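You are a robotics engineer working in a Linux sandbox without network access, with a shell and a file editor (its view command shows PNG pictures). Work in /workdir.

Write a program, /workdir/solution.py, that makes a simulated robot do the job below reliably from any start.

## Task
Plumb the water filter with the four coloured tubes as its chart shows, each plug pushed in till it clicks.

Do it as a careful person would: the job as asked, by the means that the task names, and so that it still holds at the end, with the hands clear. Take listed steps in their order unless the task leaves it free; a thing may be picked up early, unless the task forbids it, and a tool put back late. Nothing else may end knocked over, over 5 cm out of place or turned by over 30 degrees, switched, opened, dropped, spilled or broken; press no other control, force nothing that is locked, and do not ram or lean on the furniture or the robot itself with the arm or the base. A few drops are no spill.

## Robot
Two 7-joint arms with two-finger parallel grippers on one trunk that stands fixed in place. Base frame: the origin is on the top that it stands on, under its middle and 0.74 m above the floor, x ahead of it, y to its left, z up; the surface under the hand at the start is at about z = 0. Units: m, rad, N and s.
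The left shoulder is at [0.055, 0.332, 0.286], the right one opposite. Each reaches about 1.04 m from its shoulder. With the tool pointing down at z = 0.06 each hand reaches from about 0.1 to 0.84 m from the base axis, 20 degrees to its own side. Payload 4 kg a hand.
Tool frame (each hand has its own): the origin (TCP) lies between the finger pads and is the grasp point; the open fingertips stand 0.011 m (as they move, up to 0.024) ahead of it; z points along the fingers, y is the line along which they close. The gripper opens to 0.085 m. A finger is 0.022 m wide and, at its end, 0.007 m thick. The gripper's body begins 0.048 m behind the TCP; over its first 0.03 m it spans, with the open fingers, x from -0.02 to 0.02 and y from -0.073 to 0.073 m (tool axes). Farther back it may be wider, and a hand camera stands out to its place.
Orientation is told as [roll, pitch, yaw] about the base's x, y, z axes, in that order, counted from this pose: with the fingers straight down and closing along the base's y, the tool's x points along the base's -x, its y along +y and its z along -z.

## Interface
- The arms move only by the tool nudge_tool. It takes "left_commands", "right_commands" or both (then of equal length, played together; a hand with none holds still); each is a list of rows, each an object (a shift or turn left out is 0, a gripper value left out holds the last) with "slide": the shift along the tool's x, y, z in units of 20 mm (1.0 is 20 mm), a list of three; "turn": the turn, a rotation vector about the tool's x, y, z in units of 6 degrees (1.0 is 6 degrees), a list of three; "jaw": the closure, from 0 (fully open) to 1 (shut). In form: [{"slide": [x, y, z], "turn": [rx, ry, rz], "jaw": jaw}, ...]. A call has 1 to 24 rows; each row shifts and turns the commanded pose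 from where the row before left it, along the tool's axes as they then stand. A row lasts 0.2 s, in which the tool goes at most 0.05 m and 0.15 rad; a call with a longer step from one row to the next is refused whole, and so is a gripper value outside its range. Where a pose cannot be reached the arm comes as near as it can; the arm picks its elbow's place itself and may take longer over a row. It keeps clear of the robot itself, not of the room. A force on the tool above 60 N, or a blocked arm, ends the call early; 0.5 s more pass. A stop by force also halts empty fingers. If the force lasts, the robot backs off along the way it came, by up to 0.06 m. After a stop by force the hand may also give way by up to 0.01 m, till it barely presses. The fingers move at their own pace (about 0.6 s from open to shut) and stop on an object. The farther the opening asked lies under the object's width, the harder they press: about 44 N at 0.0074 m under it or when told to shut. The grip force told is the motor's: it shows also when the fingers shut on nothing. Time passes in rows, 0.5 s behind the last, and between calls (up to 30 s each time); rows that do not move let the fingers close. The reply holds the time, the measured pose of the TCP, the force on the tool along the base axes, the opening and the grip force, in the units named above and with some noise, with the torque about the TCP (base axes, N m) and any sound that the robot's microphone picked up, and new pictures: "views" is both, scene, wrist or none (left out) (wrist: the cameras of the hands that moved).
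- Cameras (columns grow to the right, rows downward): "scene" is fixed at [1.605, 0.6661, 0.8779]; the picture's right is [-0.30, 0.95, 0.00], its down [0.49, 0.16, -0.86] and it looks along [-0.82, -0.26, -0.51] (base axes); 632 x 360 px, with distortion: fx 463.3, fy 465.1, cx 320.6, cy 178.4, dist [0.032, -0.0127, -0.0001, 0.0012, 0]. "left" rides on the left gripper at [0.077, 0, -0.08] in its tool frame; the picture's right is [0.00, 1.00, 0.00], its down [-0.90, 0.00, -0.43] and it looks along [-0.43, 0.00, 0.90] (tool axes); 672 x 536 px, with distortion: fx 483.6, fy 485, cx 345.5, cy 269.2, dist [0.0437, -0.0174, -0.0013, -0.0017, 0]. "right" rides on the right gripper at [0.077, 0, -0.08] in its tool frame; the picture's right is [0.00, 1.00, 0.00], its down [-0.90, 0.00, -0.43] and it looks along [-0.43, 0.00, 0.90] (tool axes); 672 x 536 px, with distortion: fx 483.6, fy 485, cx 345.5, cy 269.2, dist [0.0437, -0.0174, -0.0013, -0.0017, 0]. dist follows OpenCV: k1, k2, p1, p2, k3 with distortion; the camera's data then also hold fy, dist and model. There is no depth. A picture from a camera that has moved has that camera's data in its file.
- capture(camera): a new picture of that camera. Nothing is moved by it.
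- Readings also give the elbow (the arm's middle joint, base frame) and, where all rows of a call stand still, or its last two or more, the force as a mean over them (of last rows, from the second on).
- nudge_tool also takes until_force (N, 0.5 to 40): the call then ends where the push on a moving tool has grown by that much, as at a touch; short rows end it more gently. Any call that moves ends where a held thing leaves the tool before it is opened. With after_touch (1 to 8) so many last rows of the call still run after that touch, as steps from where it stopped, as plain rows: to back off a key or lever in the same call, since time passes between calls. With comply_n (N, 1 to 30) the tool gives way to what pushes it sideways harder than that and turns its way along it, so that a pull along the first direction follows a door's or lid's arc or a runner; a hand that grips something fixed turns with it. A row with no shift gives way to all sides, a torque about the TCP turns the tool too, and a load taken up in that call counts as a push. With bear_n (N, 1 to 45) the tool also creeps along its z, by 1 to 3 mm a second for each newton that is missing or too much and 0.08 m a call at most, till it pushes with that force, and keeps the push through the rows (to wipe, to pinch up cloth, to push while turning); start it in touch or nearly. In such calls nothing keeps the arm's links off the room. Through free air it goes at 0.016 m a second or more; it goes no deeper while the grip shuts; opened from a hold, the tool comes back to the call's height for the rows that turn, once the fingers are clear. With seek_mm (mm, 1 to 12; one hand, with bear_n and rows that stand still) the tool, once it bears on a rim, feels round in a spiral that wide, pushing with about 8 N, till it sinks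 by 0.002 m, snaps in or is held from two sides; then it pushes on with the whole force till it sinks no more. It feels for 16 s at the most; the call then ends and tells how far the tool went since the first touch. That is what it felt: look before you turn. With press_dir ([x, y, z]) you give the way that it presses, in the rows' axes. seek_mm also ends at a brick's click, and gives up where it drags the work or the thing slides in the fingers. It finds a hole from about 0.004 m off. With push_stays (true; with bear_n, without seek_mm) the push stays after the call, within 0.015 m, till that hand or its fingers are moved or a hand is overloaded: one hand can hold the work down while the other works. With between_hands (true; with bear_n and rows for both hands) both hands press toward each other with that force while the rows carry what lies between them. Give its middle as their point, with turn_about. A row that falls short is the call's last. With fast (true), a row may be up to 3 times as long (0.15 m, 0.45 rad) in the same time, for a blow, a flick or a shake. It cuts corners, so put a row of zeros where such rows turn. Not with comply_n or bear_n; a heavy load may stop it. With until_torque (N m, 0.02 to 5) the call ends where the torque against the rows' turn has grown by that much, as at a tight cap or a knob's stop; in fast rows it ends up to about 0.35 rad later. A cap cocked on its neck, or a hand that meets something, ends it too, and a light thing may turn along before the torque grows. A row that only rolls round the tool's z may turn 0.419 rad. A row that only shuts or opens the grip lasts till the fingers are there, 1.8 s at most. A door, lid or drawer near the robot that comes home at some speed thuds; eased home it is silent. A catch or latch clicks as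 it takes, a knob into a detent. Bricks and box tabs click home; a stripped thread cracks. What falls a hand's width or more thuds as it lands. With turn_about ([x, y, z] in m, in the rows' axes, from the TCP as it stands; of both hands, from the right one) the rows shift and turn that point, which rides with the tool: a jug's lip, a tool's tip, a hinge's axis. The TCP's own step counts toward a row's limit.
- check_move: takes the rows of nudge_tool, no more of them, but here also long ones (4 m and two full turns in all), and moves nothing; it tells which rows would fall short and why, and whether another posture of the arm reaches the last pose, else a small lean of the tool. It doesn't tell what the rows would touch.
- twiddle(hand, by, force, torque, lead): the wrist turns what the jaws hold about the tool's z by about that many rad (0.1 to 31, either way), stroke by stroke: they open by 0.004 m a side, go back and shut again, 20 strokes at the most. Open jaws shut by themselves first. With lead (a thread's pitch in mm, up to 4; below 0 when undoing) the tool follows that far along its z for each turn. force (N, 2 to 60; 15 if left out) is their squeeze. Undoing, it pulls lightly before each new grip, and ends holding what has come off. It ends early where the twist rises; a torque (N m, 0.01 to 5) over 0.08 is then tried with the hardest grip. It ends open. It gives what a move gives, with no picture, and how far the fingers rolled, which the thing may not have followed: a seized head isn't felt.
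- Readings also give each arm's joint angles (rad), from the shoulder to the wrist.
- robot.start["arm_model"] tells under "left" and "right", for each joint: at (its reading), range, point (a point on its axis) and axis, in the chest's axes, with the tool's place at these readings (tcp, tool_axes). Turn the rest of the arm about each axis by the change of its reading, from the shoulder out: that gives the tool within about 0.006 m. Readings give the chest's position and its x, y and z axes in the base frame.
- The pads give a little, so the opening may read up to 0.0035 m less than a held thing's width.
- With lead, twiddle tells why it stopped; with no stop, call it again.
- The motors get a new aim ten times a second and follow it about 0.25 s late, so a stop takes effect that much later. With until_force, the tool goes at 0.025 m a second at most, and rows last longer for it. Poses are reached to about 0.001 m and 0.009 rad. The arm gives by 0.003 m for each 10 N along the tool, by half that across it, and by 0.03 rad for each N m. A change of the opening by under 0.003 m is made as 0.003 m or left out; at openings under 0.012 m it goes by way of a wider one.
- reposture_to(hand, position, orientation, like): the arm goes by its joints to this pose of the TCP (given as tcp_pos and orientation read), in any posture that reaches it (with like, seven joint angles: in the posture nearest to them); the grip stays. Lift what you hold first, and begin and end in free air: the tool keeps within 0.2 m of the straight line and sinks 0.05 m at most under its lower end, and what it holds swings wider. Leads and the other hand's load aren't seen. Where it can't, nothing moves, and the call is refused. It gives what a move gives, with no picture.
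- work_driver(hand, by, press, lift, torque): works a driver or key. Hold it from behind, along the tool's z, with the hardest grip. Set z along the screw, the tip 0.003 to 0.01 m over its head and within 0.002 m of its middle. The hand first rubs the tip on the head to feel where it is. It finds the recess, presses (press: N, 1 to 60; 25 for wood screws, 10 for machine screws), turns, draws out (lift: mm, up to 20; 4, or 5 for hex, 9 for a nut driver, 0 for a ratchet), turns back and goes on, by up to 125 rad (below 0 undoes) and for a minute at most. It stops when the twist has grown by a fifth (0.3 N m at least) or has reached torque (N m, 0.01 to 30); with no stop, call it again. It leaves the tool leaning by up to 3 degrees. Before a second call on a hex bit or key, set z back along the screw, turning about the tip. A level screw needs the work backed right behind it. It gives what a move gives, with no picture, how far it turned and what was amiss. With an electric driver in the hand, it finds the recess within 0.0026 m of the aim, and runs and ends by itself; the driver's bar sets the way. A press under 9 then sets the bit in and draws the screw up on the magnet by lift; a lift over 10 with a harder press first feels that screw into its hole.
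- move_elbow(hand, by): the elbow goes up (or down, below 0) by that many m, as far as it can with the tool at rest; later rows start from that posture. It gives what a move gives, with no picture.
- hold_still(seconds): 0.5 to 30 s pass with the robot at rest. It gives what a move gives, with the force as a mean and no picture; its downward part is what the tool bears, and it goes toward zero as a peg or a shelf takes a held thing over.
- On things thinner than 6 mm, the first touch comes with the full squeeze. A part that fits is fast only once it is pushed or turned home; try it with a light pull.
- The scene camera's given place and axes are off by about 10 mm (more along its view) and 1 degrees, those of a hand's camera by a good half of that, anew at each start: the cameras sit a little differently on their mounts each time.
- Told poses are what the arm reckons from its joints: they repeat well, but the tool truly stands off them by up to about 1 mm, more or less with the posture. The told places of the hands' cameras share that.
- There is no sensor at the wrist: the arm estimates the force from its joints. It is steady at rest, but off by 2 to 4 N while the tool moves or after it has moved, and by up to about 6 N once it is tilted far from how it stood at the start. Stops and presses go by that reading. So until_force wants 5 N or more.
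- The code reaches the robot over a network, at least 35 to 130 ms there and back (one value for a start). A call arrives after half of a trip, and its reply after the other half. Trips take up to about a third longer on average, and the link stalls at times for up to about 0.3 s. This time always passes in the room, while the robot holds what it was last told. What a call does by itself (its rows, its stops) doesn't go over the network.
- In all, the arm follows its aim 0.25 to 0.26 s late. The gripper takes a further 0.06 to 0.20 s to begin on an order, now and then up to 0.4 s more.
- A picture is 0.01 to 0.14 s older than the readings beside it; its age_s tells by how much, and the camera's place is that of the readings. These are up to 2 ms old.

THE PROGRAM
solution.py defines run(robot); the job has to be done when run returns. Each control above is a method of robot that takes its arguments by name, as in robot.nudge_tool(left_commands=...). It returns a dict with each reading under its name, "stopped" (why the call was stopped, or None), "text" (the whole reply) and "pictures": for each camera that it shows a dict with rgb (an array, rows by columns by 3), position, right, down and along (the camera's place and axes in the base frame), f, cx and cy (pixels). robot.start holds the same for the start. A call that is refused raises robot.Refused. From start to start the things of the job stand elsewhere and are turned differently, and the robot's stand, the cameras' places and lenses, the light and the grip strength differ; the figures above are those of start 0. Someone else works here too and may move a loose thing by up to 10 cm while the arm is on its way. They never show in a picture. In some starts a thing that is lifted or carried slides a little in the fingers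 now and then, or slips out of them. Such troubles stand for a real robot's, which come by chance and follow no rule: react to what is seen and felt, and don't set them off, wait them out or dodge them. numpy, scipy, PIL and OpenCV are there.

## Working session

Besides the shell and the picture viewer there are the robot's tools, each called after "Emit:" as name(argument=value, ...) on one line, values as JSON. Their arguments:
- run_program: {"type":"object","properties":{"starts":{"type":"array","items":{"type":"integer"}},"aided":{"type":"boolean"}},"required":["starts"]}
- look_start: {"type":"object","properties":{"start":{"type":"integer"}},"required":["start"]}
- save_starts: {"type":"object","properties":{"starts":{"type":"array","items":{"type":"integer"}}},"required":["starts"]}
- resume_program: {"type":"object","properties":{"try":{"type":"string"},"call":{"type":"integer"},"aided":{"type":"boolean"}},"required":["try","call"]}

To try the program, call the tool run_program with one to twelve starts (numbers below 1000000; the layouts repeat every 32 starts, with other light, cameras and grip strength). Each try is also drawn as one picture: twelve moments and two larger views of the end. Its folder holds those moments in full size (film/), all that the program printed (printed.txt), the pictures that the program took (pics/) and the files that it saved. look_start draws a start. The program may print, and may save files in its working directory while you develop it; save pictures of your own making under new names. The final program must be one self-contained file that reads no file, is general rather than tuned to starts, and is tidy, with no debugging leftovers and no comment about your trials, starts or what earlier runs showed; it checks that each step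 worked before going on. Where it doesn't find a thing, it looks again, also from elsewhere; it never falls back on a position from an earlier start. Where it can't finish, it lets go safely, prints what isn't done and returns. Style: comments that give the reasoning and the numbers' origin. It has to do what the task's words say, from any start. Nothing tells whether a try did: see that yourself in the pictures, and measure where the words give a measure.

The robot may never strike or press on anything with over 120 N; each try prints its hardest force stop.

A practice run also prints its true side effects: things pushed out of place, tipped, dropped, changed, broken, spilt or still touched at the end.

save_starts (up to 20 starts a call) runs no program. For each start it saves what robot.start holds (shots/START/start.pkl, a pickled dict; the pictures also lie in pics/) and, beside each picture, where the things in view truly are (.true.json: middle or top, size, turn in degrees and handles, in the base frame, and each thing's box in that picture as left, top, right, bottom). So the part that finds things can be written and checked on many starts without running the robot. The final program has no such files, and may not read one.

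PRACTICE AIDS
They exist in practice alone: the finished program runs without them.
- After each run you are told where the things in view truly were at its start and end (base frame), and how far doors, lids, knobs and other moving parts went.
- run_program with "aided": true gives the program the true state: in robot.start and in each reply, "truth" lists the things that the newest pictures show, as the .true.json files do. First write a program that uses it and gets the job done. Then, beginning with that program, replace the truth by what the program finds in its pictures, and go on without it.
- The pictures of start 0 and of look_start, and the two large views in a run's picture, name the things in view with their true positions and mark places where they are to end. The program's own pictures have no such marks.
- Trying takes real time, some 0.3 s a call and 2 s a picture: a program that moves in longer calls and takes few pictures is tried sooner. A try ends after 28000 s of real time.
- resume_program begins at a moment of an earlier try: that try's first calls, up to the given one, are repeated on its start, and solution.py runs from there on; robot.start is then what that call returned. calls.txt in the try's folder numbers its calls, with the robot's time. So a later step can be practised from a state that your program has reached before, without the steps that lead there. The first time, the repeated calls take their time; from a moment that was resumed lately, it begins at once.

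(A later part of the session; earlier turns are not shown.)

```bash
cd /workdir && cat src/c_sockets.py src/d_plugs.py
```

```text
# ---------------------------------------------------------------- sockets and calibration

def rim_pixels(view, shade, socket, reach, least):
    """Pixels on the rim of a socket's disc, sought within reach of where it should be; None unless
    that share (least) of the rim shows. shade is the picture's log brightness."""
    angles = np.linspace(0, 2 * np.pi, 60, endpoint=False)
    spokes = np.outer(np.cos(angles), Y) + np.outer(np.sin(angles), Z)
    steps = np.arange(-reach, reach + 1e-6, 0.0007)
    centres = socket + np.array([y * Y + z * Z for y in steps for z in steps])
    inner, outer = (view.sample(shade, centres[:, None] + (DISC_RADIUS + d) * spokes, np.nan) for d in (-0.0013, 0.0013))
    centre = centres[np.clip(np.nan_to_num(outer - inner), 0, 0.4).sum(axis=1).argmax()]

    radii = DISC_RADIUS + np.linspace(-0.0025, 0.0025, 51)
    profile = np.exp(np.nan_to_num(view.sample(shade, centre + radii[:, None, None] * spokes, np.nan)))
    dark, light = profile[:8].mean(axis=0), profile[-8:].mean(axis=0)
    # The rim lies where the brightness is half way from the disc's to the face's.
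    rim = radii[-1] - 0.005 * np.clip((profile - dark) / np.maximum(light - dark, 1e-3), 0, 1).mean(axis=0)
    good = (light > 1.3 * dark) & (dark > 5) & (np.abs(rim - DISC_RADIUS) < 0.0012)
    if good.mean() < least:
        return None
    terms = np.c_[spokes[:, 1:], np.ones(len(angles))]
    circle = least_squares(lambda c: (terms @ c - rim)[good], (0, 0, DISC_RADIUS), loss="cauchy", f_scale=0.0002).x
    good &= np.abs(terms @ circle - rim) < 0.0005
    return view.project(centre + rim[good, None] * spokes[good]) if good.mean() >= least else None


def find_rims(view, reach, least):
    """The rims in a view as (socket number, rays in the camera's axes) for each socket that shows."""
    shade = np.log(cv2.GaussianBlur(view.rgb.astype(np.float32).mean(axis=2), (0, 0), 0.6) + 2)
    rims = []
    for number, socket in enumerate(SOCKETS):
        pixels = rim_pixels(view, shade, socket, reach, least)
        if pixels is not None:
            rims.append((number, np.array([view.ray(p) for p in pixels]) @ view.axes))
    return rims


def rim_errors(position, axes, rims):
    """By how many mm the rays miss their rims on the face."""
    errors = []
    for number, rays in rims:
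        rays = rays @ axes.T
        hits = position - rays * (position[0] / rays[:, :1])
        errors.append(1000 * (np.linalg.norm(hits - SOCKETS[number], axis=1) - DISC_RADIUS))
    return np.concatenate(errors)


def calibrate(sightings, frame):
    """The filter's frame and the camera's mount that explain (picture, rims) from several sides.
    The mount is held near nought by its stated scatter, 6 mm (more along its view) and 0.6 degrees. The last figure is
    the typical miss in mm."""
    def errors(numbers):
        views = [(View(picture, Frame(*numbers[:3]), numbers[3:]), rims) for picture, rims in sightings]
        # The points of one rim err together, so that they count as a few only.
        return np.r_[np.concatenate([0.5 * rim_errors(v.position, v.axes, rims) for v, rims in views]),
                     numbers[3:6] / (0.006, 0.006, 0.012), numbers[6:] / 0.01]

    fit = least_squares(errors, np.r_[frame.numbers, np.zeros(6)], x_scale=0.01, loss="soft_l1", f_scale=0.5)
    return Frame(*fit.x[:3]), fit.x[3:], 2 * np.median(np.abs(fit.fun))


# ---------------------------------------------------------------- tubes and plugs in pictures

# A plug along its axis, from the middle of its eight-sided body: (from, to, radius there, radius there).
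BODY = (-0.012, 0.012, 0.00866, 0.00866)
COLLAR = (-0.020, -0.012, 0.005, 0.006)
TUBE_END = (-0.028, -0.020, 0.003, 0.003)
TIP = 0.029                     # the end of the white stem
LYING = 0.008                   # the axis' height on the table: half the body's 16 mm across flats
WHITE = len(COLOURS)            # the number of the stems' map, after those of the colours
FINGER_ROW = 330                # the hand's own fingers show below this row of its camera
TABLE = np.stack(np.meshgrid(np.arange(0.01, 0.27, 0.005), np.arange(-0.28, 0.34, 0.005), 0.0), -1).reshape(-1, 3)


def ramp(values, low, high):
    return np.clip((values - low) / (high - low), 0, 1)


def tint_maps(view):
    """How surely each pixel is red, yellow, green, blue or white. Log colour ratios are taken against
    the table's, which cancels light and cast; each ramp is centred half way from the table to its colour."""
    image = log_colour(view.rgb, 0.8)
    pixels = view.project(TABLE)
    table = read_pixels(image, pixels[pixels[:, 1] < FINGER_ROW], np.nan)
    image -= np.nanmedian(table if np.isfinite(table).sum() > 100 else image.reshape(-1, 3), axis=0)
    redder, less_blue = image[..., 0] - image[..., 1], image[..., 1] - image[..., 2]
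    maps = [ramp(redder, 0.2, 0.5),
            ramp(less_blue - 1.5 * redder + 0.3 * image.mean(axis=2), 0.25, 0.55) * ramp(redder, -0.42, -0.25),
            ramp(-redder, 0.25, 0.5) * ramp(less_blue - redder, 0.15, 0.45),
            ramp(-less_blue, 0.45, 0.7)]
    return maps + [ramp(-redder - less_blue, 0.2, 0.35) * (1 - np.max(maps, axis=0))]


class Plug:
    """A plug: the number of its colour, the middle of its body, and axes with x toward its tip."""

    def __init__(self, colour, middle, axes, match=0.0):
        self.colour, self.middle, self.axes, self.match = colour, middle, axes, match

    def at(self, local):
        return self.middle + np.asarray(local) @ self.axes.T

    @property
    def yaw(self):
        """The hand's yaw, in degrees, that goes with the plug; nought when it points at the face."""
        return np.degrees(np.arctan2(-self.axes[1, 0], -self.axes[0, 0]))


def spots(along, across):
    return np.array([(a, side * b, 0) for a in along for b in across for side in (1, -1)]) / 1000


def find_plugs(view, low=(0.005, -0.40), high=(0.34, 0.38)):
    """The plugs that lie between two corners of the table, best match first. A plug is a wide patch
    of colour with its tube behind it and its stem ahead; what another tube hides counts half."""
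    places = np.stack(np.meshgrid(np.arange(low[0], high[0], 0.002), np.arange(low[1], high[1], 0.002), LYING), -1)[:, :, 0]
    headings = np.array([turn(a * Z) for a in np.radians(np.arange(0, 360, 7.5))])
    found = []
    for colour in range(len(COLOURS)):
        own, others = view.tints[colour], view.hiding(colour)
        wide = cv2.blur(view.sample(own, places), (7, 7)) > 0.55
        if not wide.any():
            continue

        def share(image, pattern):
            return view.sample(image, places[wide][:, None, None] + pattern @ headings.transpose(0, 2, 1)).mean(axis=-1)

        shown = own + 0.5 * others
        match = (share(shown, spots((-10, -5, 0, 5, 10), (2, 6.5))) * 0.4
                 + share(shown, spots((-16, -22, -28), (1,))) * 0.25
                 + share(view.tints[WHITE] + 0.5 * others, spots((19, 22, 25), (1,))) * 0.35
                 - share(own, np.vstack([spots((18, 23), (0, 5)), spots((-20, -26), (8,)), spots((-8, 8), (12,))])) * 0.5)
        while match.max() > 0.6:
            place, heading = np.unravel_index(match.argmax(), match.shape)
            found.append(Plug(colour, places[wide][place], headings[heading], match.max()))
            match[np.linalg.norm(places[wide] - found[-1].middle, axis=1) < 0.015] = 0
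    return sorted(found, key=lambda plug: -plug.match)


def outside(view, plug, part, pixels):
    """By how many pixels these lie outside the outline of a part of a plug."""
    angles = (np.arange(8) + 0.5) * np.pi / 4 if part is BODY else np.arange(16) * np.pi / 8
    corners = np.vstack([np.c_[np.full(len(angles), end), radius * np.cos(angles), radius * np.sin(angles)]
                         for end, radius in zip(part[:2], part[2:])])
    sides = ConvexHull(view.project(plug.at(corners))).equations
    return (pixels @ sides[:, :2].T + sides[:, 2]).max(axis=1)


def outline_band(view, plug, soft):
    """The pixels round a plug's outline, on a grid of 0.6 mm: how much of its colour each shows, how
    far it counts, and the pixels to a mm. soft is how far (mm) the edges are blurred."""
    scale = view.focal[0] / np.linalg.norm(plug.middle - view.position) / 1000
    blur = soft * scale + 1
    reach = np.arange(-30, 30, 0.6) * scale
    pixels = view.project(plug.middle) + np.stack(np.meshgrid(reach, reach), -1).reshape(-1, 2)
    edge = np.minimum(outside(view, plug, BODY, pixels), outside(view, plug, COLLAR, pixels))
    # Where the tube leaves the plug its course is unknown, so only a short piece of it counts.
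    onward = outside(view, plug, (-0.05, -0.03, 0.005, 0.004), pixels)
    pixels = pixels[(np.abs(edge) < 2 * blur + scale) & ((onward > 0) | (edge < 0))]
    seen = read_pixels(cv2.GaussianBlur(view.tints[plug.colour], (0, 0), blur / 2.5), pixels)
    return pixels, seen, 1 - read_pixels(view.hiding(plug.colour), pixels, 1.0), blur


def fit_plug(views, guess, shift, spin):
    """Lays the plug's outline over its colour in some views. shift (m) and spin (rad) are how far it may
    be from the guess along and about the guess's axes. A seventh number widens the outline by some
    pixels, as colours bleed. The match is the share of the outline that fits in the worst view."""
    def placed(numbers):
        return Plug(guess.colour, guess.at(numbers[:3] * shift), guess.axes @ turn(numbers[3:6] * spin))

    def misfits(numbers):
        plug = placed(numbers)
        for view, (pixels, seen, weight, blur) in zip(views, bands):
            edge = np.min([outside(view, plug, part, pixels) for part in (BODY, COLLAR, TUBE_END)], axis=0)
            yield weight * (ramp(0.5 * numbers[6] - edge, -blur, blur) - seen)

    def errors(numbers):
        # Neighbouring pixels err together: the 0.6 makes a whole outline count as four edges good to 0.3 mm.
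        misfit = np.concatenate(list(misfits(numbers)))
        return np.r_[0.6 * misfit / (1 + (misfit / 0.4) ** 2) ** 0.25, numbers]

    numbers = np.zeros(7)
    for soft in (1.5, 0.4):
        bands = [outline_band(view, placed(numbers), soft) for view in views]
        numbers = least_squares(errors, numbers, ftol=1e-3, max_nfev=20).x
    plug = placed(numbers)
    plug.match = min(np.mean(np.abs(misfit[band[2] > 0.5]) < 0.4) if np.sum(band[2] > 0.5) > 300 else 0.0
                     for misfit, band in zip(misfits(numbers), bands))
    return plug
```

```bash
cd /workdir && cat src/e_arm.py src/f_start.py
```

```text
# ---------------------------------------------------------------- the arm

class Trouble(Exception):
    """A step that could not be done."""


# What the arm keeps off, as boxes (low corner, high corner) in the filter's frame.
OBSTACLES = np.array([
    [(-0.10, -0.25, 0.0), (0.0, 0.25, 0.08)],           # the block with the sockets
    [(-0.105, -0.22, 0.0), (-0.088, 0.22, 0.505)],      # the chart's board
    [(-0.09, -0.23, 0.0), (-0.010, 0.16, 0.225)],       # canisters and supply nipple
    [(-0.09, 0.20, 0.0), (0.008, 0.23, 0.24)],          # the spout, which juts out over the face
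    [(-2.0, -2.0, -1.0), (2.0, 2.0, 0.0)],              # the table
    [(-2.0, -2.0, 0.0), (-0.45, 2.0, 2.0)],             # the wall behind
    [(-2.0, -2.0, 0.81), (-0.22, 2.0, 2.0)],            # the shelf on it
])
# The hand as balls (x, y, z, radius) in the tool's axes: wrist, its sensor pod, palm, knuckles, camera.
HAND_BALLS = np.array([(0, 0, -0.31, 0.065), (0, 0, -0.26, 0.055), (0, 0, -0.21, 0.052), (0, 0, -0.17, 0.05),
                       (0.06, 0.025, -0.17, 0.035), (0.06, -0.025, -0.17, 0.035), (0, 0, -0.135, 0.042),
                       (0, 0, -0.105, 0.04), (0, 0.05, -0.07, 0.022), (0, -0.05, -0.07, 0.022),
                       (0.083, 0, -0.09, 0.032)])
TOOL_DOWN = np.diag([-1.0, 1.0, -1.0])    # the tool's axes at the orientation (0, 0, 0)
FULL_OPENING = 0.085
COMFORT = 0.02                            # room beyond which a posture is good enough


def hand_axes(tilt=0.0, roll=0.0, yaw=0.0):
    """Tool axes in the filter's frame, from degrees. At nought the fingers point down and close along
    the face, with the camera away from it. tilt leans the wrist away from the face, roll leans it to
    the left, and yaw turns all that about the vertical."""
    return turn(np.radians(yaw) * Z) @ turn(np.radians(roll) * X) @ turn(np.radians(tilt) * Y) @ np.diag([1.0, -1, -1])


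class Arm:
    """One arm. Poses are (position, axes) in its frame, which is the filter's once that is known."""

    def __init__(self, robot, side):
        self.robot, self.side = robot, side
        self.reading = robot.start
        self.model = robot.start["arm_model"][side]
        self.limits = np.array(self.model["range"])
        self.limits[3, 0] = 0.3           # a nearly straight elbow cannot follow the rows
        self.mount = np.zeros(6)
        self.doubt = 0.0                  # by how much the filter may stand elsewhere
        self.heard = []
        self.set_frame(Frame())

    def set_frame(self, frame):
        self.frame = frame
        chest, chest_axes = np.array(self.robot.start["chest position"]), np.array(self.robot.start["chest axes"])
        self.joint_points = frame.from_base(np.array(self.model["point"]) @ chest_axes + chest)
        self.joint_axes = np.array([unit(a) for a in self.model["axis"]]) @ chest_axes @ frame.axes
        self.rest_position = frame.from_base(np.array(self.model["tcp"]) @ chest_axes + chest)
        self.rest_axes = turn(turn_vector((np.array(self.model["tool_axes"]) @ chest_axes @ frame.axes).T))
        self.aim = self.pose              # the commanded pose, from which the next rows count

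    # ---- readings

    @property
    def pose(self):
        axes = Rotation.from_euler("xyz", self.reading[self.side + "_orientation"]).as_matrix() @ TOOL_DOWN
        return self.frame.from_base(self.reading[self.side + "_tcp_pos"]), self.frame.axes.T @ axes

    @property
    def joints(self):
        return np.array(self.reading[self.side + "_joint angles"])

    @property
    def force(self):
        told = self.reading.get(self.side + "_mean force", self.reading[self.side + "_contact_force"])
        return np.array(told) @ self.frame.axes

    @property
    def width(self):
        return self.reading[self.side + "_width"]

    def note(self, reply):
        self.reading = reply
        self.heard += [line for line in reply["text"].splitlines() if line.startswith("heard")]
        return reply["stopped"]

    def look(self):
        return View(self.robot.capture(camera=self.side)["pictures"][self.side], self.frame, self.mount)

    # ---- the model

    def chain(self, joints):
        """The tool's pose and each joint's point and axis at these joint angles."""
        rotation, shift = np.eye(3), np.zeros(3)
        points, axes = np.empty((7, 3)), np.empty((7, 3))
        for i, (point, axis) in enumerate(zip(self.joint_points, self.joint_axes)):
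            points[i], axes[i] = rotation @ point + shift, rotation @ axis
            rotation = rotation @ turn(axis * (joints[i] - self.model["at"][i]))
            shift = points[i] - rotation @ point
        return (rotation @ self.rest_position + shift, rotation @ self.rest_axes), points, axes

    def room(self, joints):
        """The least room to an obstacle or (4 rad counting as 1 m) to a joint's limit. The links are
        46 mm in radius and the joints' housings stand out farther; the rest is a margin."""
        (position, axes), points, _ = self.chain(joints)
        along = np.linspace(0, 1, 9)[:, None]
        shoulder, elbow, wrist = points[[1, 3, 5]]
        centres = np.vstack([shoulder + along * (elbow - shoulder), elbow + along * (wrist - elbow),
                             position + HAND_BALLS[:, :3] @ axes.T])
        radii = np.r_[np.full(8, 0.066), 0.08, np.full(9, 0.062), HAND_BALLS[:, 3]]
        outside = np.maximum(np.maximum(OBSTACLES[:, 0] - centres[:, None], centres[:, None] - OBSTACLES[:, 1]), 0)
        gap = (np.linalg.norm(outside, axis=2).min(axis=1) - radii).min() - self.doubt
        return min(gap, (np.minimum(joints - self.limits[:, 0], self.limits[:, 1] - joints).min() - 0.03) / 4)

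    def solve(self, joints, pose, rounds=2):
        """Steps to a pose with the least joint motion, as the robot's rows take them. Also gives
        what is left of the way and the direction in which the joints can move with the tool at rest."""
        for _ in range(rounds):
            (position, axes), points, hinges = self.chain(joints)
            error = np.r_[pose[0] - position, cv2.Rodrigues(pose[1] @ axes.T)[0].ravel()]
            left, sizes, right = np.linalg.svd(np.r_[np.cross(hinges, position - points).T, hinges.T])
            step = right[:6].T @ (sizes / (sizes ** 2 + 1e-4) * (left.T @ error))
            joints = joints + step * min(1.0, 0.4 / (np.abs(step).max() + 1e-9))
        return joints, np.linalg.norm(error[:3]) + 0.2 * np.linalg.norm(error[3:]), right[6]

    def rehearse(self, joints, poses):
        """The least room on straight ways through the poses."""
        least = np.inf
        for pose in poses:
            for part in between(self.chain(joints)[0], pose, 0.025, 0.1):
                joints, miss, _ = self.solve(joints, part)
                least = min(least, self.room(joints), 0.05 - 10 * miss)
        return least

    def swings(self, joints):
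        """The postures that the elbow can swing to with the tool at rest, each with how far that is."""
        pose, floor = self.chain(joints)[0], min(0.0, self.room(joints))
        found = [(0.0, joints)]
        for sign in (1, -1):
            posture, heading = joints, sign * self.solve(joints, pose, 1)[2]
            for far in np.arange(1, 21) * 0.15:
                posture, _, free = self.solve(posture + 0.15 * heading, pose)
                heading = free * np.sign(free @ heading)
                if self.room(posture) < floor:
                    break
                found.append((far, posture))
        return found

    def posture_for(self, pose):
        """The roomiest posture at a pose and its room; below nought, the pose is out of the question.
        The search starts from the elbow up or out, over the line from the shoulder to the wrist."""
        wrist = pose[0] + pose[1] @ HAND_BALLS[0, :3]
        reach = wrist - self.joint_points[1]
        if not 0.245 < np.linalg.norm(reach) < 0.725:      # the links are 0.421 and 0.314 long
            return None, -1.0
        up = self.joint_axes[0, 2]
        heading = np.arctan2(*(self.frame.axes @ reach)[1::-1])
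        best = None, -1.0
        for out in (0.0, 0.7, -0.7):
            seed = np.array([up * (heading - 0.6 * out), 0.6, up * -1.2 * out, 1.5, 0, 1.0, 0])
            seed[6] = turn_vector(pose[1] @ self.chain(seed)[0][1].T) @ self.chain(seed)[2][6]
            joints, miss, _ = self.solve(seed, pose, 14)
            room = self.room(joints) if miss < 0.002 else -1.0
            if room > best[1]:
                best = joints, room
            if room > COMFORT:
                return best
        if best[0] is not None:
            best = max(((posture, self.room(posture)) for _, posture in self.swings(best[0])), key=lambda b: b[1])
        return best

    # ---- moving

    def play(self, rows, **options):
        """Plays rows. Gives why they were stopped, or None."""
        for first in range(0, len(rows), 24):
            stopped = self.note(self.robot.nudge_tool(**{self.side + "_commands": rows[first:first + 24]}, **options))
            if stopped:
                self.aim = self.pose
                return stopped
        return None

    def rows_to(self, pose, step=0.03):
        """The rows that take the commanded pose straight to a pose, at step metres a row."""
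        rows = []
        for part in between(self.aim, pose, step, min(0.12, 8 * step)):
            position, axes = self.aim
            rows.append({"slide": (axes.T @ (part[0] - position) / 0.02).tolist(),
                         "turn": (turn_vector(axes.T @ part[1]) / np.radians(6)).tolist()})
            self.aim = part
        return rows

    def slide(self, pose, step=0.03, rest=0, **options):
        return self.play(self.rows_to(pose, step) + [{}] * rest, **options)

    def reposture(self, joints, pose=None):
        """Goes to these joint angles, with the tool exactly at a pose if one is given."""
        pose = pose or self.chain(joints)[0]
        orientation = Rotation.from_matrix(self.frame.axes @ pose[1] @ TOOL_DOWN).as_euler("xyz")
        try:
            stopped = self.note(self.robot.reposture_to(hand=self.side, position=self.frame.to_base(pose[0]).tolist(),
                                                        orientation=orientation.tolist(), like=joints.tolist()))
        except self.robot.Refused as refusal:
            raise Trouble(str(refusal))
        self.aim = self.pose if stopped else pose
        if stopped:
            raise Trouble(stopped)

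    def swing_to(self, goal, through=()):
        """Blends the joints over to a posture while the TCP keeps to straight lines through some
        places. The parts are short, which leaves the robot no other way."""
        start = self.joints
        places = np.array([self.chain(start)[0][0], *through, self.chain(goal)[0][0]])
        lengths = np.r_[0, np.cumsum(np.linalg.norm(np.diff(places, axis=0), axis=1))]
        count = int(max(np.abs(goal - start).max() / 0.6, lengths[-1] / 0.08)) + 1
        for way in np.union1d(np.linspace(0, lengths[-1], count + 1), lengths)[1:]:
            joints = start + (goal - start) * way / lengths[-1]
            self.reposture(self.bend_to(joints, np.array([np.interp(way, lengths, p) for p in places.T])))

    def bend_to(self, joints, place):
        """The nearest posture with the TCP at a place and the hand as upright as it was, or as
        nearly so as the limits of the joints allow."""
        axes = self.chain(joints)[0][1]
        for _ in range(12):
            joints = np.clip(self.solve(joints, (place, axes))[0], *(self.limits + (0.06, -0.06)).T)
            axes = self.chain(joints)[0][1]
        return joints

    def prepare(self, poses):
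        """Swings the elbow as little as gives room on the way through the poses; tells that room."""
        room = self.rehearse(self.joints, poses)
        if room >= COMFORT:
            return room
        tried = [(self.rehearse(posture, poses), far, posture) for far, posture in self.swings(self.joints)]
        room, far, posture = max(tried, key=lambda t: min(t[0], 1.5 * COMFORT) - 0.005 * t[1])
        if far > 0 and room > 0:
            start, pose = self.joints, self.aim
            # The joints move in proportion, so short swings keep the tool in its place.
            for share in np.linspace(0, 1, int(far / 0.5) + 2)[1:]:
                self.reposture(self.solve(start + share * (posture - start), self.chain(start)[0], 4)[0], pose)
        return room

    def move(self, pose, then=(), step=0.03, halvings=3):
        """A straight move through free air, in a posture that also suits the poses that follow."""
        if self.prepare([pose, *then]) < 0 and (not then or self.prepare([pose]) < 0):
            if not halvings:
                raise Trouble("no clear way for the arm")
            self.move(between(self.aim, pose, count=2)[0], (), step, halvings - 1)
            return self.move(pose, then, step, halvings - 1)
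        for _ in range(3):
            stopped = self.slide(pose, step)
            if stopped:
                raise Trouble(stopped)
            # The arm scatters round its aim by half a millimetre; what is more is an error of the aim.
            off = np.linalg.norm(self.pose[0] - pose[0]) + 0.1 * np.linalg.norm(turn_vector(self.pose[1] @ pose[1].T))
            self.aim = between(self.aim, self.pose, count=2)[0] if off < 0.003 else self.pose
            if off < 0.003:
                return
        raise Trouble("the arm does not reach its pose")

    def open_to(self, width):
        self.play([{"jaw": float(1 - width / FULL_OPENING)}])


def between(start, end, step=1.0, angle=1.0, count=None):
    """Evenly spaced poses after start, up to and with end."""
    shift, spin = end[0] - start[0], turn_vector(end[1] @ start[1].T)
    count = count or int(max(np.linalg.norm(shift) / step, np.linalg.norm(spin) / angle)) + 1
    return [(start[0] + shift * k / count, turn(spin * k / count) @ start[1]) for k in range(1, count + 1)]


# ---------------------------------------------------------------- getting ready

def hand_pose(x, y, z, tilt=0.0, roll=0.0, yaw=0.0):
    return np.array([x, y, z]), hand_axes(tilt, roll, yaw)


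# Poses from which the hand camera sees the face, from far to near and from different sides, so that
# an error of its mount cannot pass for a shift of the filter.
OVERVIEW = hand_pose(0.14, -0.15, 0.33, 20, 0, -25)
FACE_VIEWS = [hand_pose(0.12, -0.06, 0.19, 20, 0, -35), hand_pose(0.10, 0.04, 0.17, 10, 10, 30),
              hand_pose(0.09, 0.09, 0.09, 20, 15, 0), hand_pose(0.11, -0.03, 0.09, 35, 0, -15),
              hand_pose(0.09, -0.12, 0.09, 15, 0, 10)]
CHART_VIEWS = [hand_pose(0.13, -0.20, 0.43, 63, 0, -35), hand_pose(0.10, -0.15, 0.41, 62, 0, -30),
               hand_pose(0.12, -0.25, 0.43, 60, 0, -45)]


def get_ready(robot, frame):
    """Takes the arm that is nearer to the sockets to the overview, and the other one out of its way."""
    arms = [Arm(robot, side) for side in ("left", "right")]
    for arm in arms:
        arm.set_frame(frame)
        arm.doubt = 0.03
    arm, idle = sorted(arms, key=lambda a: np.linalg.norm(a.joint_points[1] - 0.1 * X))
    if idle.pose[0][0] > -0.05:
        ahead = frame.axes @ (idle.pose[0] - idle.joint_points[1])
        for _ in range(2):
            idle.reposture(idle.joints - np.eye(7)[0] * np.arctan2(ahead[1], ahead[0]) * idle.joint_axes[0, 2] / 2)
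    posture, room = arm.posture_for(OVERVIEW)
    if room < 0:
        raise Trouble("the filter is out of reach")
    x, y, z = arm.pose[0]
    if x < 0 and y > -0.295:
        # A finger may be behind the board: lift the tips over its top, but no more, for the shelf.
        while z < 0.534:
            z = min(z + 0.04, 0.535)
            arm.reposture(arm.bend_to(arm.joints, np.array([x, y, z])))
    arm.swing_to(posture, [np.array([max(x, 0.09), min(y - 0.02, -0.15), z])])
    return arm


def measure_filter(arm):
    """Sets the arm's frame and its camera's mount from the sockets' rims."""
    view = View(arm.look().picture)
    place, score = refine_place(view, log_colour(view.rgb, 1.5), np.insert(arm.frame.numbers, 2, 0.0))
    log("overview", place, score)
    if score > 6:
        arm.set_frame(Frame(*place[[0, 1, 3]]))
        arm.doubt = 0.01
    sightings = []
    for pose in FACE_VIEWS:
        if arm.posture_for(pose)[1] < 0:
            continue
        arm.move(pose)
        view = arm.look()
        rims = find_rims(view, 0.006 if len(sightings) > 1 else 0.02, 0.6)
        log("rims", [r[0] for r in rims])
        if len(rims) > 1:
            sightings.append((view.picture, rims))
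            frame, arm.mount, miss = calibrate(sightings, arm.frame)
            arm.set_frame(frame)
            log("CAL", *frame.numbers.round(5), *arm.mount.round(5), round(miss, 3))
    arm.doubt = 0.0


def chart_colours(view):
    """The colour of the line under each of the chart's dots, or None for one that does not show.
    Each line is sought 10 mm to either side, in a strip 12 to 17 mm under its dot."""
    image = log_colour(view.rgb, 0.6)
    strip = np.array([[y * Y - z * Z for z in np.linspace(0.012, 0.017, 6)] for y in np.linspace(-0.01, 0.01, 41)])
    inks = np.array([unit(np.subtract(swatch[2], np.mean(swatch[2]))) for swatch in SWATCHES])
    colours = []
    for dot in DOTS:
        seen = view.sample(image, dot + strip).mean(axis=1)
        likeness = (seen - np.median(seen, axis=0)) @ inks.T
        colours.append(int(likeness.max(axis=0).argmax()) if likeness.max() > 0.2 else None)
    return colours


def read_chart(arm):
    """The colour that belongs in each socket; a reading counts once it gives each tube two ends."""
    for pose in CHART_VIEWS:
        if arm.posture_for(pose)[1] > 0:
            arm.move(pose)
            colours = chart_colours(arm.look())
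            if all(colours.count(colour) == 2 for colour in range(len(COLOURS))):
                return colours
    raise Trouble("the chart could not be read")
```

```bash
cd /workdir && cat src/g_hand.py src/h_job.py src/z_try.py t_edge.py rl.py fake.py mkexp.py
```

```text
# ---------------------------------------------------------------- taking a plug and plugging it in

TILT = 20                 # keeps the hand off the canisters and the spout while a level plug goes in
FINGERTIP = 0.024         # how far the nearly shut fingers reach past the TCP
OPENING = 0.028           # leaves 6 mm on each side of a plug
TRAVEL = 0.065            # fingertips at this height pass over the plugs that are in
STAND_OFF = 0.015         # from here the camera sees past the stem to its socket
FACING = turn(np.pi * Z)  # the axes of a plug that points at the face


def raised(pose, height):
    """The pose moved up or down till the fingertips are at this height."""
    return pose[0] + (height - pose[0][2] - FINGERTIP * pose[1][2, 2]) * Z, pose[1]


def grasp_pose(plug, roll=0.0, tilt=TILT):
    """The fingertips reach 3 mm past the plug's axis, or as far as keeps their corners off the table.
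    They stay 3 mm behind its middle, so that they don't meet the face when it is home."""
    axes = plug.axes @ FACING @ hand_axes(tilt, roll)
    lowest = 0.011 * abs(axes[2, 0]) + (OPENING / 2 + 0.007) * abs(axes[2, 1]) + 0.001
    middle = plug.at(-0.002 * X)
    sink = min(0.003, middle[2] - lowest) / -axes[2, 2]
    return middle + (sink - FINGERTIP) * axes[:, 2], axes


def best_roll(arm, pose_at, rolls):
    """The first roll at which the arm has good room, else the roomiest; None if there is none."""
    rooms = []
    for roll in rolls:
        rooms.append(arm.posture_for(pose_at(roll))[1])
        if rooms[-1] > 0.012:
            return roll
    return rolls[np.argmax(rooms)] if max(rooms) > 0.002 else None


class Held:
    """A plug in the hand, kept in the tool's axes."""

    def __init__(self, plug, pose):
        self.colour = plug.colour
        self.middle, self.axes = pose[1].T @ (plug.middle - pose[0]), pose[1].T @ plug.axes

    def plug(self, pose):
        return Plug(self.colour, pose[0] + pose[1] @ self.middle, pose[1] @ self.axes)

    def pose_for(self, tip, roll, heading=-X):
        """The hand's pose that points the plug along a heading with its tip at a place."""
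        axes = hand_axes(TILT, roll)
        axes = Rotation.align_vectors([heading], [axes @ self.axes[:, 0]])[0].as_matrix() @ axes
        return tip - axes @ (self.middle + TIP * self.axes[:, 0]), axes


def pick(arm, plug, survey):
    roll = best_roll(arm, lambda r: grasp_pose(plug, r), (0, 5, -5, 10, -10, 15, -15, 22, -22))
    if roll is None:
        raise Trouble("out of reach")
    grasp = grasp_pose(plug, roll)
    arm.open_to(OPENING)
    arm.move(raised(grasp, TRAVEL), [grasp])
    view = arm.look()
    near = [p for p in find_plugs(view, plug.middle[:2] - 0.02, plug.middle[:2] + 0.02)
            if p.colour == plug.colour and p.axes[:, 0] @ plug.axes[:, 0] > 0.8]
    if not near:
        raise Trouble("the plug is gone")
    free = fit_plug([view, survey], near[0], np.array([0.004, 0.004, 0.004]), np.array([0.1, 0.15, 0.15]))
    plug = fit_plug([view], near[0], np.array([0.003, 0.003, 0.0002]), np.array([0.05, 0.01, 0.15]))
    log("pick", COLOURS[plug.colour], "roll", roll, "free", free, "lying", plug)
    if free.middle[2] > 0.0115:
        plug = free
    grasp = grasp_pose(plug, roll)
    arm.move(raised(grasp, plug.middle[2] + 0.02), [grasp])
    stopped = arm.slide(grasp, 0.005, until_force=8)
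    log("down", stopped, arm.pose[0] - grasp[0], arm.force)
    arm.open_to(0.0)
    log("width", arm.width)
    if not 0.0145 < arm.width < 0.0172:
        raise Trouble("missed the plug")
    # The pads turn the plug till two flats lie against them.
    held = Held(plug, arm.pose)
    along = unit(held.axes[:, 0] * (1, 0, 1))
    held.middle, held.axes = held.middle * (1, 0, 1), np.c_[along, Y, np.cross(along, Y)]
    seen = fit_plug([arm.look()], held.plug(arm.pose), np.array([0.0015, 0.0015, 0.0007]), np.array([0.03, 0.03, 0.03]))
    log("held", held.plug(arm.pose), "seen", seen)
    return Held(seen, arm.pose)


def socket_shift(view):
    """Where the sockets are in a view against where they should be: the arm stands off its reckoning
    by up to a millimetre, and differently in each posture."""
    rims = find_rims(view, 0.003, 0.4)
    if not rims:
        return np.zeros(3)
    return least_squares(lambda s: np.r_[0.5 * rim_errors(view.position - s / 1000, view.axes, rims), s],
                         np.zeros(3)).x / 1000


def insert(arm, held, socket):
    mouth = SOCKETS[socket]
    roll = best_roll(arm, lambda r: held.pose_for(mouth - 0.017 * X, r), (0, 8, -8, 15, -15, 22, -22, 30, -30))
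    if roll is None:
        raise Trouble("socket out of reach")
    before = held.pose_for(mouth + STAND_OFF * X, roll)
    arm.move(raised(arm.aim, TRAVEL), step=0.015)
    log("lifted", arm.force, arm.width)
    arm.move(raised(held.pose_for(mouth + 0.03 * X, roll), TRAVEL), [before, held.pose_for(mouth - 0.017 * X, roll)], 0.015)
    arm.move(before, [held.pose_for(mouth - 0.017 * X, roll)], 0.01)
    log("carried", "roll", roll, arm.force, arm.width)
    if arm.width < 0.0145:
        raise Trouble("lost the plug")
    view = arm.look()
    seen = fit_plug([view], held.plug(arm.pose), np.array([0.002, 0.001, 0.002]), np.array([0.03, 0.1, 0.03]))
    shift = socket_shift(view)
    log("before", held.plug(arm.pose), "seen", seen, "shift", 1000 * shift)
    held, mouth = Held(seen, arm.pose), mouth + shift

    def depth():
        return mouth[0] - held.plug(arm.pose).at(TIP * X)[0]

    arm.slide(held.pose_for(mouth + 0.004 * X, roll), 0.004)
    arm.slide(held.pose_for(mouth - 0.022 * X, roll), 0.003, until_force=7)
    log("touch", "depth %.1f" % (1000 * depth()), 1000 * (held.plug(arm.pose).at(TIP * X) - mouth), arm.force)
    if depth() < 0.006:
        arm.look()
        tip = held.middle + TIP * held.axes[:, 0]
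        stopped = arm.play([{}, {}], bear_n=10, seek_mm=4, press_dir=(arm.aim[1].T @ -X).tolist(), turn_about=tip.tolist())
        arm.aim = arm.pose
        log("SEEK", "depth %.1f" % (1000 * depth()), 1000 * (held.plug(arm.pose).at(TIP * X) - mouth), held.plug(arm.pose), stopped)
    arm.heard.clear()
    if depth() > 0.006:
        for _ in range(12):
            sideways = arm.force * (0, 1, 1) * 0.0003
            arm.slide((arm.aim[0] - 0.004 * X + sideways, arm.aim[1]), 0.004)
            if arm.heard or arm.force[0] > 42:
                break
    log("push", arm.heard, "depth %.1f" % (1000 * depth()), arm.force)
    snapped = any("snap" in sound for sound in arm.heard)
    arm.slide((arm.pose[0], arm.aim[1]), 0.005)
    log("eased", "depth %.1f" % (1000 * depth()), arm.force)
    if not snapped:
        raise Trouble("no click")
    let_go(arm)
    home = Plug(held.colour, SOCKETS[socket] + 0.012 * X, FACING @ turn(np.radians(-roll) * X))
    log("seated", fit_plug([arm.look()], home, np.array([0.003, 0.001, 0.0005]), np.array([0.3, 0.02, 0.02])), arm.heard)


def let_go(arm):
    arm.open_to(OPENING)
    arm.move(raised((arm.aim[0] + 0.005 * X, arm.aim[1]), TRAVEL + 0.02), step=0.015)


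# ---------------------------------------------------------------- the job

SURVEYS = [hand_pose(0.13, -0.12, 0.25, -12), hand_pose(0.13, 0.11, 0.24, -12, 12)]


def survey(arm):
    """The loose plugs, each with the view that shows it best."""
    found = []
    arm.open_to(FULL_OPENING)
    for pose in sorted(SURVEYS, key=lambda p: np.linalg.norm(p[0] - arm.aim[0])):
        arm.move(pose)
        view = arm.look()
        for plug in find_plugs(view):
            rough = plug.match
            plug = fit_plug([view], plug, np.array([0.003, 0.003, 0.0003]), np.array([0.05, 0.02, 0.15]))
            plug.match = (plug.match + rough) / 2
            found.append((plug, view))
    plugs = []
    for plug, view in sorted(found, key=lambda f: -f[0].match):
        if plug.match > 0.75 and all(np.linalg.norm(plug.middle - other.middle) > 0.015 for other, _ in plugs):
            plugs.append((plug, view))
    return plugs


def plumb(arm, chart):
    todo = set(range(8))
    for colour in (3, 1, 0, 2):
        for attempt in range(4):
            sockets = [s for s in sorted(todo) if chart[s] == colour]
            if not sockets:
                break
            plugs = sorted([f for f in survey(arm) if f[0].colour == colour][:len(sockets)], key=lambda f: f[0].middle[1])
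            log("=== t", arm.reading["clock"], COLOURS[colour], sockets, *[f[0] for f in plugs])
            if not plugs:
                log("NOT FOUND")
                break
            end = 0 if np.mean([f[0].middle[1] for f in plugs]) > np.mean(SOCKET_Y[sockets]) else -1
            try:
                insert(arm, pick(arm, *plugs[end]), sockets[end])
                todo.remove(sockets[end])
            except Trouble as trouble:
                log("TROUBLE", trouble)
                arm.look()
                let_go(arm)
    survey(arm)
    log("RESULT left", sorted(todo))


def log(*things):
    def show(t):
        if isinstance(t, Plug):
            return "<%s %.1f %.1f %.1f yaw %.1f pitch %.1f m%.2f>" % (COLOURS[t.colour][0], *(1000 * t.middle), t.yaw, np.degrees(np.arcsin(t.axes[2, 0])), t.match)
        if isinstance(t, np.ndarray):
            return str((t.round(4) if np.abs(t).max() < 0.05 else t.round(2)).tolist())
        return str(t)[:160]
    with open("log.txt", "a") as f:
        f.write(" ".join(show(t) for t in things) + "\n")


def spy():
    import pickle
    note, look, play, reposture = Arm.note, Arm.look, Arm.play, Arm.reposture
    state = {"n": 0, "what": ""}

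    def noting(arm, reply):
        out = note(arm, reply)
        state["n"] += 1
        p, A = arm.pose
        log("   .", state["n"], "t%.0f" % reply["clock"], state["what"], "p", (1000 * p).round(1).tolist(), "off", (1000 * (p - arm.aim[0])).round(1).tolist(),
            np.degrees(turn_vector(A @ arm.aim[1].T)).round(1).tolist(), "F", arm.force.round(1).tolist(), "w", arm.width, "q", arm.joints.round(2).tolist(), "room %.3f" % arm.room(arm.joints),
            *[l[:90] for l in reply["text"].splitlines() if l.startswith("heard")], ("STOP " + out[:100]) if out else "")
        return out

    def looking(arm):
        view = look(arm)
        state["n"] += 1
        log("   . %d LOOK" % state["n"])
        pickle.dump(({k: v for k, v in view.picture.items() if k != "rgb"}, arm.frame.numbers, arm.mount, arm.pose, arm.width), open("look%03d.pkl" % state["n"], "wb"))
        return view

    def playing(arm, rows, **o):
        state["what"] = "rows%d%s" % (len(rows), ",".join(o))
        return play(arm, rows, **o)

    def reposturing(arm, *a):
        state["what"] = "repost"
        return reposture(arm, *a)
    Arm.note, Arm.look, Arm.play, Arm.reposture = noting, looking, playing, reposturing


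def run(robot):
    import traceback
    spy()
    try:
        frame = locate_filter(robot.start["pictures"]["scene"])
        arm = get_ready(robot, frame)
        measure_filter(arm)
        chart = read_chart(arm)
        plumb(arm, chart)
    except Exception as e:
        open("log.txt", "a").write(traceback.format_exc())
        print("CRASH", repr(e)[:100])
from rl import *
def edge_points():
    """Short pieces (both ends) of the edges that show from behind and above."""
    def corner(along, radius, degrees):
        return np.array([along, radius * np.cos(np.radians(degrees)), radius * np.sin(np.radians(degrees))])
    back, front, radius = BODY[:3]
    edges = [(corner(front, radius, a), corner(front, radius, a + 45)) for a in (22.5, 67.5, 112.5)]
    edges += [(corner(back, radius, a), corner(back, radius, a + 45)) for a in (22.5, 67.5, 112.5, 202.5, 292.5)]
    edges += [(corner(back, radius, a), corner(front, radius, a)) for a in (67.5, 112.5)]
    edges += [(corner(TIP, 0.00315, a), corner(TIP, 0.00315, a + 30)) for a in (45, 75, 105)]
    return np.array([(a + share * (b - a), a + (share + 0.01) * (b - a)) for a, b in edges for share in np.arange(0.15, 0.9, 0.14)])
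def climb(score, size, rounds=((1.0, 4000), (0.4, 1500), (0.15, 800), (0.06, 400))):
    random, best = np.random.default_rng(0), np.zeros(size)
    for spread, count in rounds:
        trials = np.vstack([best, best + spread * random.normal(size=(count, size))])
        scores = score(trials)
        best = trials[scores.argmax()]
    return best, scores.max()
def fit_edges(view, guess, shift, spin, lam=0.004):
    image = log_colour(view.rgb, 0.9)
    pieces = edge_points()
    along = np.diff(view.project(guess.at(pieces)), axis=1)[:, 0]
    across = 1.3 * along[:, ::-1] * (1, -1) / np.linalg.norm(along, axis=1, keepdims=True)
    def score(trials):
        turned = pieces[:, 0] @ Rotation.from_rotvec(trials[:, 3:] * spin).as_matrix().transpose(0, 2, 1)
        pixels = view.project(guess.at(turned + trials[:, None, :3] * shift))
        step = np.linalg.norm(read_pixels(image, pixels + across) - read_pixels(image, pixels - across), axis=2)
        return np.sqrt(step).mean(axis=1) - lam * (trials ** 2).sum(axis=1)
    best, s = climb(score, 6)
    return Plug(guess.colour, guess.at(best[:3] * shift), guess.axes @ turn(best[3:] * spin), s)
def parse(t):
    m=re.findall(r'<(\w) ([-\d.]+) ([-\d.]+) ([-\d.]+) yaw ([-\d.]+) pitch ([-\d.]+) m([\d.]+)>',t)
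    return [Plug('rygb'.index(x[0]),np.array(x[1:4],float)/1000,turn(np.radians(float(x[4]))*Z)@FACING@turn(-np.radians(float(x[5]))*Y)) for x in m]
if __name__=='__main__':
  ims=[]
  for d in sorted(glob.glob('runs/013*')):
    n=0
    for l in open(d+'/log.txt'):
        if 'LOOK' in l: n=int(l.split()[1])
        if l.startswith(('held','before')):
            g,s=parse(l); v=getview(d,n); a=g.axes[:,0]; y=v.pose[1][:,1]; g.axes=np.c_[a,y,np.cross(a,y)]
            t=time.time(); f=fit_edges(v,g,np.array([0.002,0.001,0.002]),np.array([0.02,0.08,0.02]))
            print(d[-7:],n,l[:4],'edge',(1000*(f.middle-g.middle)@g.axes).round(1),'pitch %.1f'%np.degrees(np.arcsin(f.axes[2,0])),'s %.2f'%f.match,'region',(1000*(s.middle-g.middle)@g.axes).round(1),'pitch %.1f'%np.degrees(np.arcsin(s.axes[2,0])))
            if l[0]=='b': ims.append(draw(v,[f],half=80,z=2))
  ims=(ims+[ims[0]*0]*5)[:15]
  Image.fromarray(np.vstack([np.hstack(ims[i:i+5]) for i in(0,5,10)])).save('v/a.png'); print(time.time()-t)
# loads the looks of a run
from fake import *
from PIL import Image
import re
def rundir(tag):
    return sorted(glob.glob('/workdir/runs/*%s'%tag))[-1]
def looks(d):
    pk=sorted(glob.glob(d+'/look*.pkl')); ps=[p for p in sorted(glob.glob(d+'/pics/*.png'),key=lambda s:int(s.split('/')[-1].split('_')[0])) if '/000_' not in p and 'scene' not in p]
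    out={}
    for a,b in zip(sorted(pk,key=lambda s:int(s.split('look')[-1][:-4])),ps[-len(pk):]): out[int(a.split('look')[-1][:-4])]=(a,b)
    return out
def getview(d,n):
    a,b=looks(d)[n]; p,fr,m,pose,w=pickle.load(open(a,'rb')); p['rgb']=np.array(Image.open(b).convert('RGB'))
    v=View(p,Frame(*fr),m); v.pose=pose; v.width=w; v.name=b; return v
def P(t): return "<%s %.1f %.1f %.1f yaw %.1f pitch %.1f m%.2f>" % (COLOURS[t.colour][0], *(1000 * t.middle), t.yaw, np.degrees(np.arcsin(t.axes[2, 0])), t.match)
def draw(v,plugs,centre=None,half=110,z=3,gamma=0.7):
    c=v.project(plugs[0].middle if centre is None else centre).round().astype(int)
    im=np.pad(v.rgb,((400,400),(400,400),(0,0)))[c[1]+400-half:c[1]+400+half,c[0]+400-half:c[0]+400+half]
    im=cv2.resize((255*(im/255.)**gamma).astype(np.uint8),None,fx=z,fy=z,interpolation=cv2.INTER_CUBIC)
    for pl,col in zip(plugs,[(255,0,255),(0,255,255),(255,255,255)]*9):
        for part in (BODY,COLLAR,(0.012,0.029,0.00315,0.00315)):
            ang=(np.arange(8)+.5)*np.pi/4 if part is BODY else np.arange(16)*np.pi/8
            for e,r in zip(part[:2],part[2:]):
                q=(v.project(pl.at(np.c_[np.full(len(ang),e),r*np.cos(ang),r*np.sin(ang)]))-c+half+.5)*z
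                cv2.polylines(im,[(q*16).astype(np.int32)],True,col,1,cv2.LINE_AA,4)
    return im
def sheet(d,ns,cols=4,scale=0.6,out='v/a.png'):
    from mont import mont
    L=looks(d); 
    from PIL import ImageDraw
    ims=[]
    for n in ns:
        im=Image.open(L[n][1]).convert('RGB'); im=im.resize((int(im.width*scale),int(im.height*scale)),Image.LANCZOS); ImageDraw.Draw(im).text((4,4),str(n),fill=(255,0,255),font_size=20); ims.append(im)
    w,h=ims[0].size; W=Image.new('RGB',(w*cols,h*((len(ims)+cols-1)//cols)))
    for i,im in enumerate(ims): W.paste(im,((i%cols)*w,(i//cols)*h))
    W.save(out)
if __name__=='__main__':
    d=rundir(sys.argv[1]); a,b=int(sys.argv[2]),int(sys.argv[3]); ns=[n for n in looks(d) if a<=n<=b]
    sheet(d,ns,int(sys.argv[4]) if len(sys.argv)>4 else 4,float(sys.argv[5]) if len(sys.argv)>5 else 0.55); print(d,ns)
# kinematic stand-in for the robot, for testing the motion planning offline
import sys,time,os,pickle,glob
import numpy as np
def load(g,files=None):
    for f in sorted(glob.glob('/workdir/src/[a-y]_*.py')):
        if files is None or os.path.basename(f)[0] in files: exec(compile(open(f).read(),f,'exec'),g)
load(globals())
from dev import start
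np.set_printoptions(precision=3,suppress=True,linewidth=200)
LOC={**pickle.load(open('/workdir/loc0.pkl','rb')),**pickle.load(open('/workdir/loc1.pkl','rb'))}
def frame_for(n):
    f=np.mean([v[:2] for k,v in LOC.items() if k%32==n%32],0)
    return Frame(*f,np.radians(-45 if f[1]>0 else -135))
class Fake:
    class Refused(Exception): pass
    def __init__(s,n):
        s.start=start(n); s.st=dict(s.start); s.frame=frame_for(n)
        s.k={d:Arm(s,d) for d in('left','right')}; s.f={d:Arm(s,d) for d in('left','right')}
        for a in s.f.values(): a.set_frame(s.frame)
        s.q={d:s.k[d].joints for d in s.k}; s.aim={d:s.k[d].pose for d in s.k}; s.log=[]; s.calls=0; s.reposts=0
    def reply(s):
        s.st=dict(s.st); s.calls+=1
        for d in s.k:
            p,A=s.k[d].chain(s.q[d])[0]
            s.st[d+'_tcp_pos']=list(p); s.st[d+'_orientation']=list(Rotation.from_matrix(A@TOOL_DOWN).as_euler('xyz')); s.st[d+'_joint angles']=list(s.q[d])
        return s.st
    def nudge_tool(s,left_commands=None,right_commands=None,**k):
        d='left' if left_commands else 'right'
        for r in left_commands or right_commands:
            p,A=s.aim[d]; s.aim[d]=(p+A@np.array(r.get('slide',[0,0,0]))*0.02,A@turn(np.array(r.get('turn',[0,0,0]))*np.radians(6)))
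            s.q[d]=np.clip(s.k[d].solve(s.q[d],s.aim[d],4)[0],*s.k[d].limits.T); s.log.append(s.f[d].room(s.q[d]))
        return s.reply()
    def reposture_to(s,hand,position,orientation,like):
        s.aim[hand]=(np.array(position),Rotation.from_euler('xyz',orientation).as_matrix()@TOOL_DOWN); s.reposts+=1
        q=s.k[hand].solve(np.array(like),s.aim[hand],5)[0]
        for t in np.linspace(s.q[hand],q,5): s.log.append(s.f[hand].room(t))
        s.q[hand]=q; return s.reply()
# builds a resumed experiment: python mkexp.py run_dir body.py
import sys,pickle,glob,re
import numpy as np
d,body=sys.argv[1:3]
n=int(d.split('start')[-1])
src=''.join(open(f).read() for f in sorted(glob.glob('src/[a-y]_*.py')))
z=open('src/z_try.py').read(); z=z[:z.index('def run(')]
st=pickle.load(open(f'shots/{n}/start.pkl','rb')) if glob.glob(f'shots/{n}/start.pkl') else pickle.load(open(d+'/start.pkl','rb'))
_,fr,mount,_,_=pickle.load(open(sorted(glob.glob(d+'/look*.pkl'))[-1],'rb'))
side='left' if fr[1]>0 else 'right'
extra={k:st[k] for k in('arm_model','chest position','chest axes')}
open('solution.py','w').write(src+z+f'''
def run(robot):
    spy()
    for k,v in {extra!r}.items():
        if k not in robot.start: robot.start[k]=v
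    arm=Arm(robot,{side!r}); arm.set_frame(Frame(*{fr.tolist()})); arm.mount=np.array({mount.tolist()})
'''+''.join('    '+l for l in open(body)))
```

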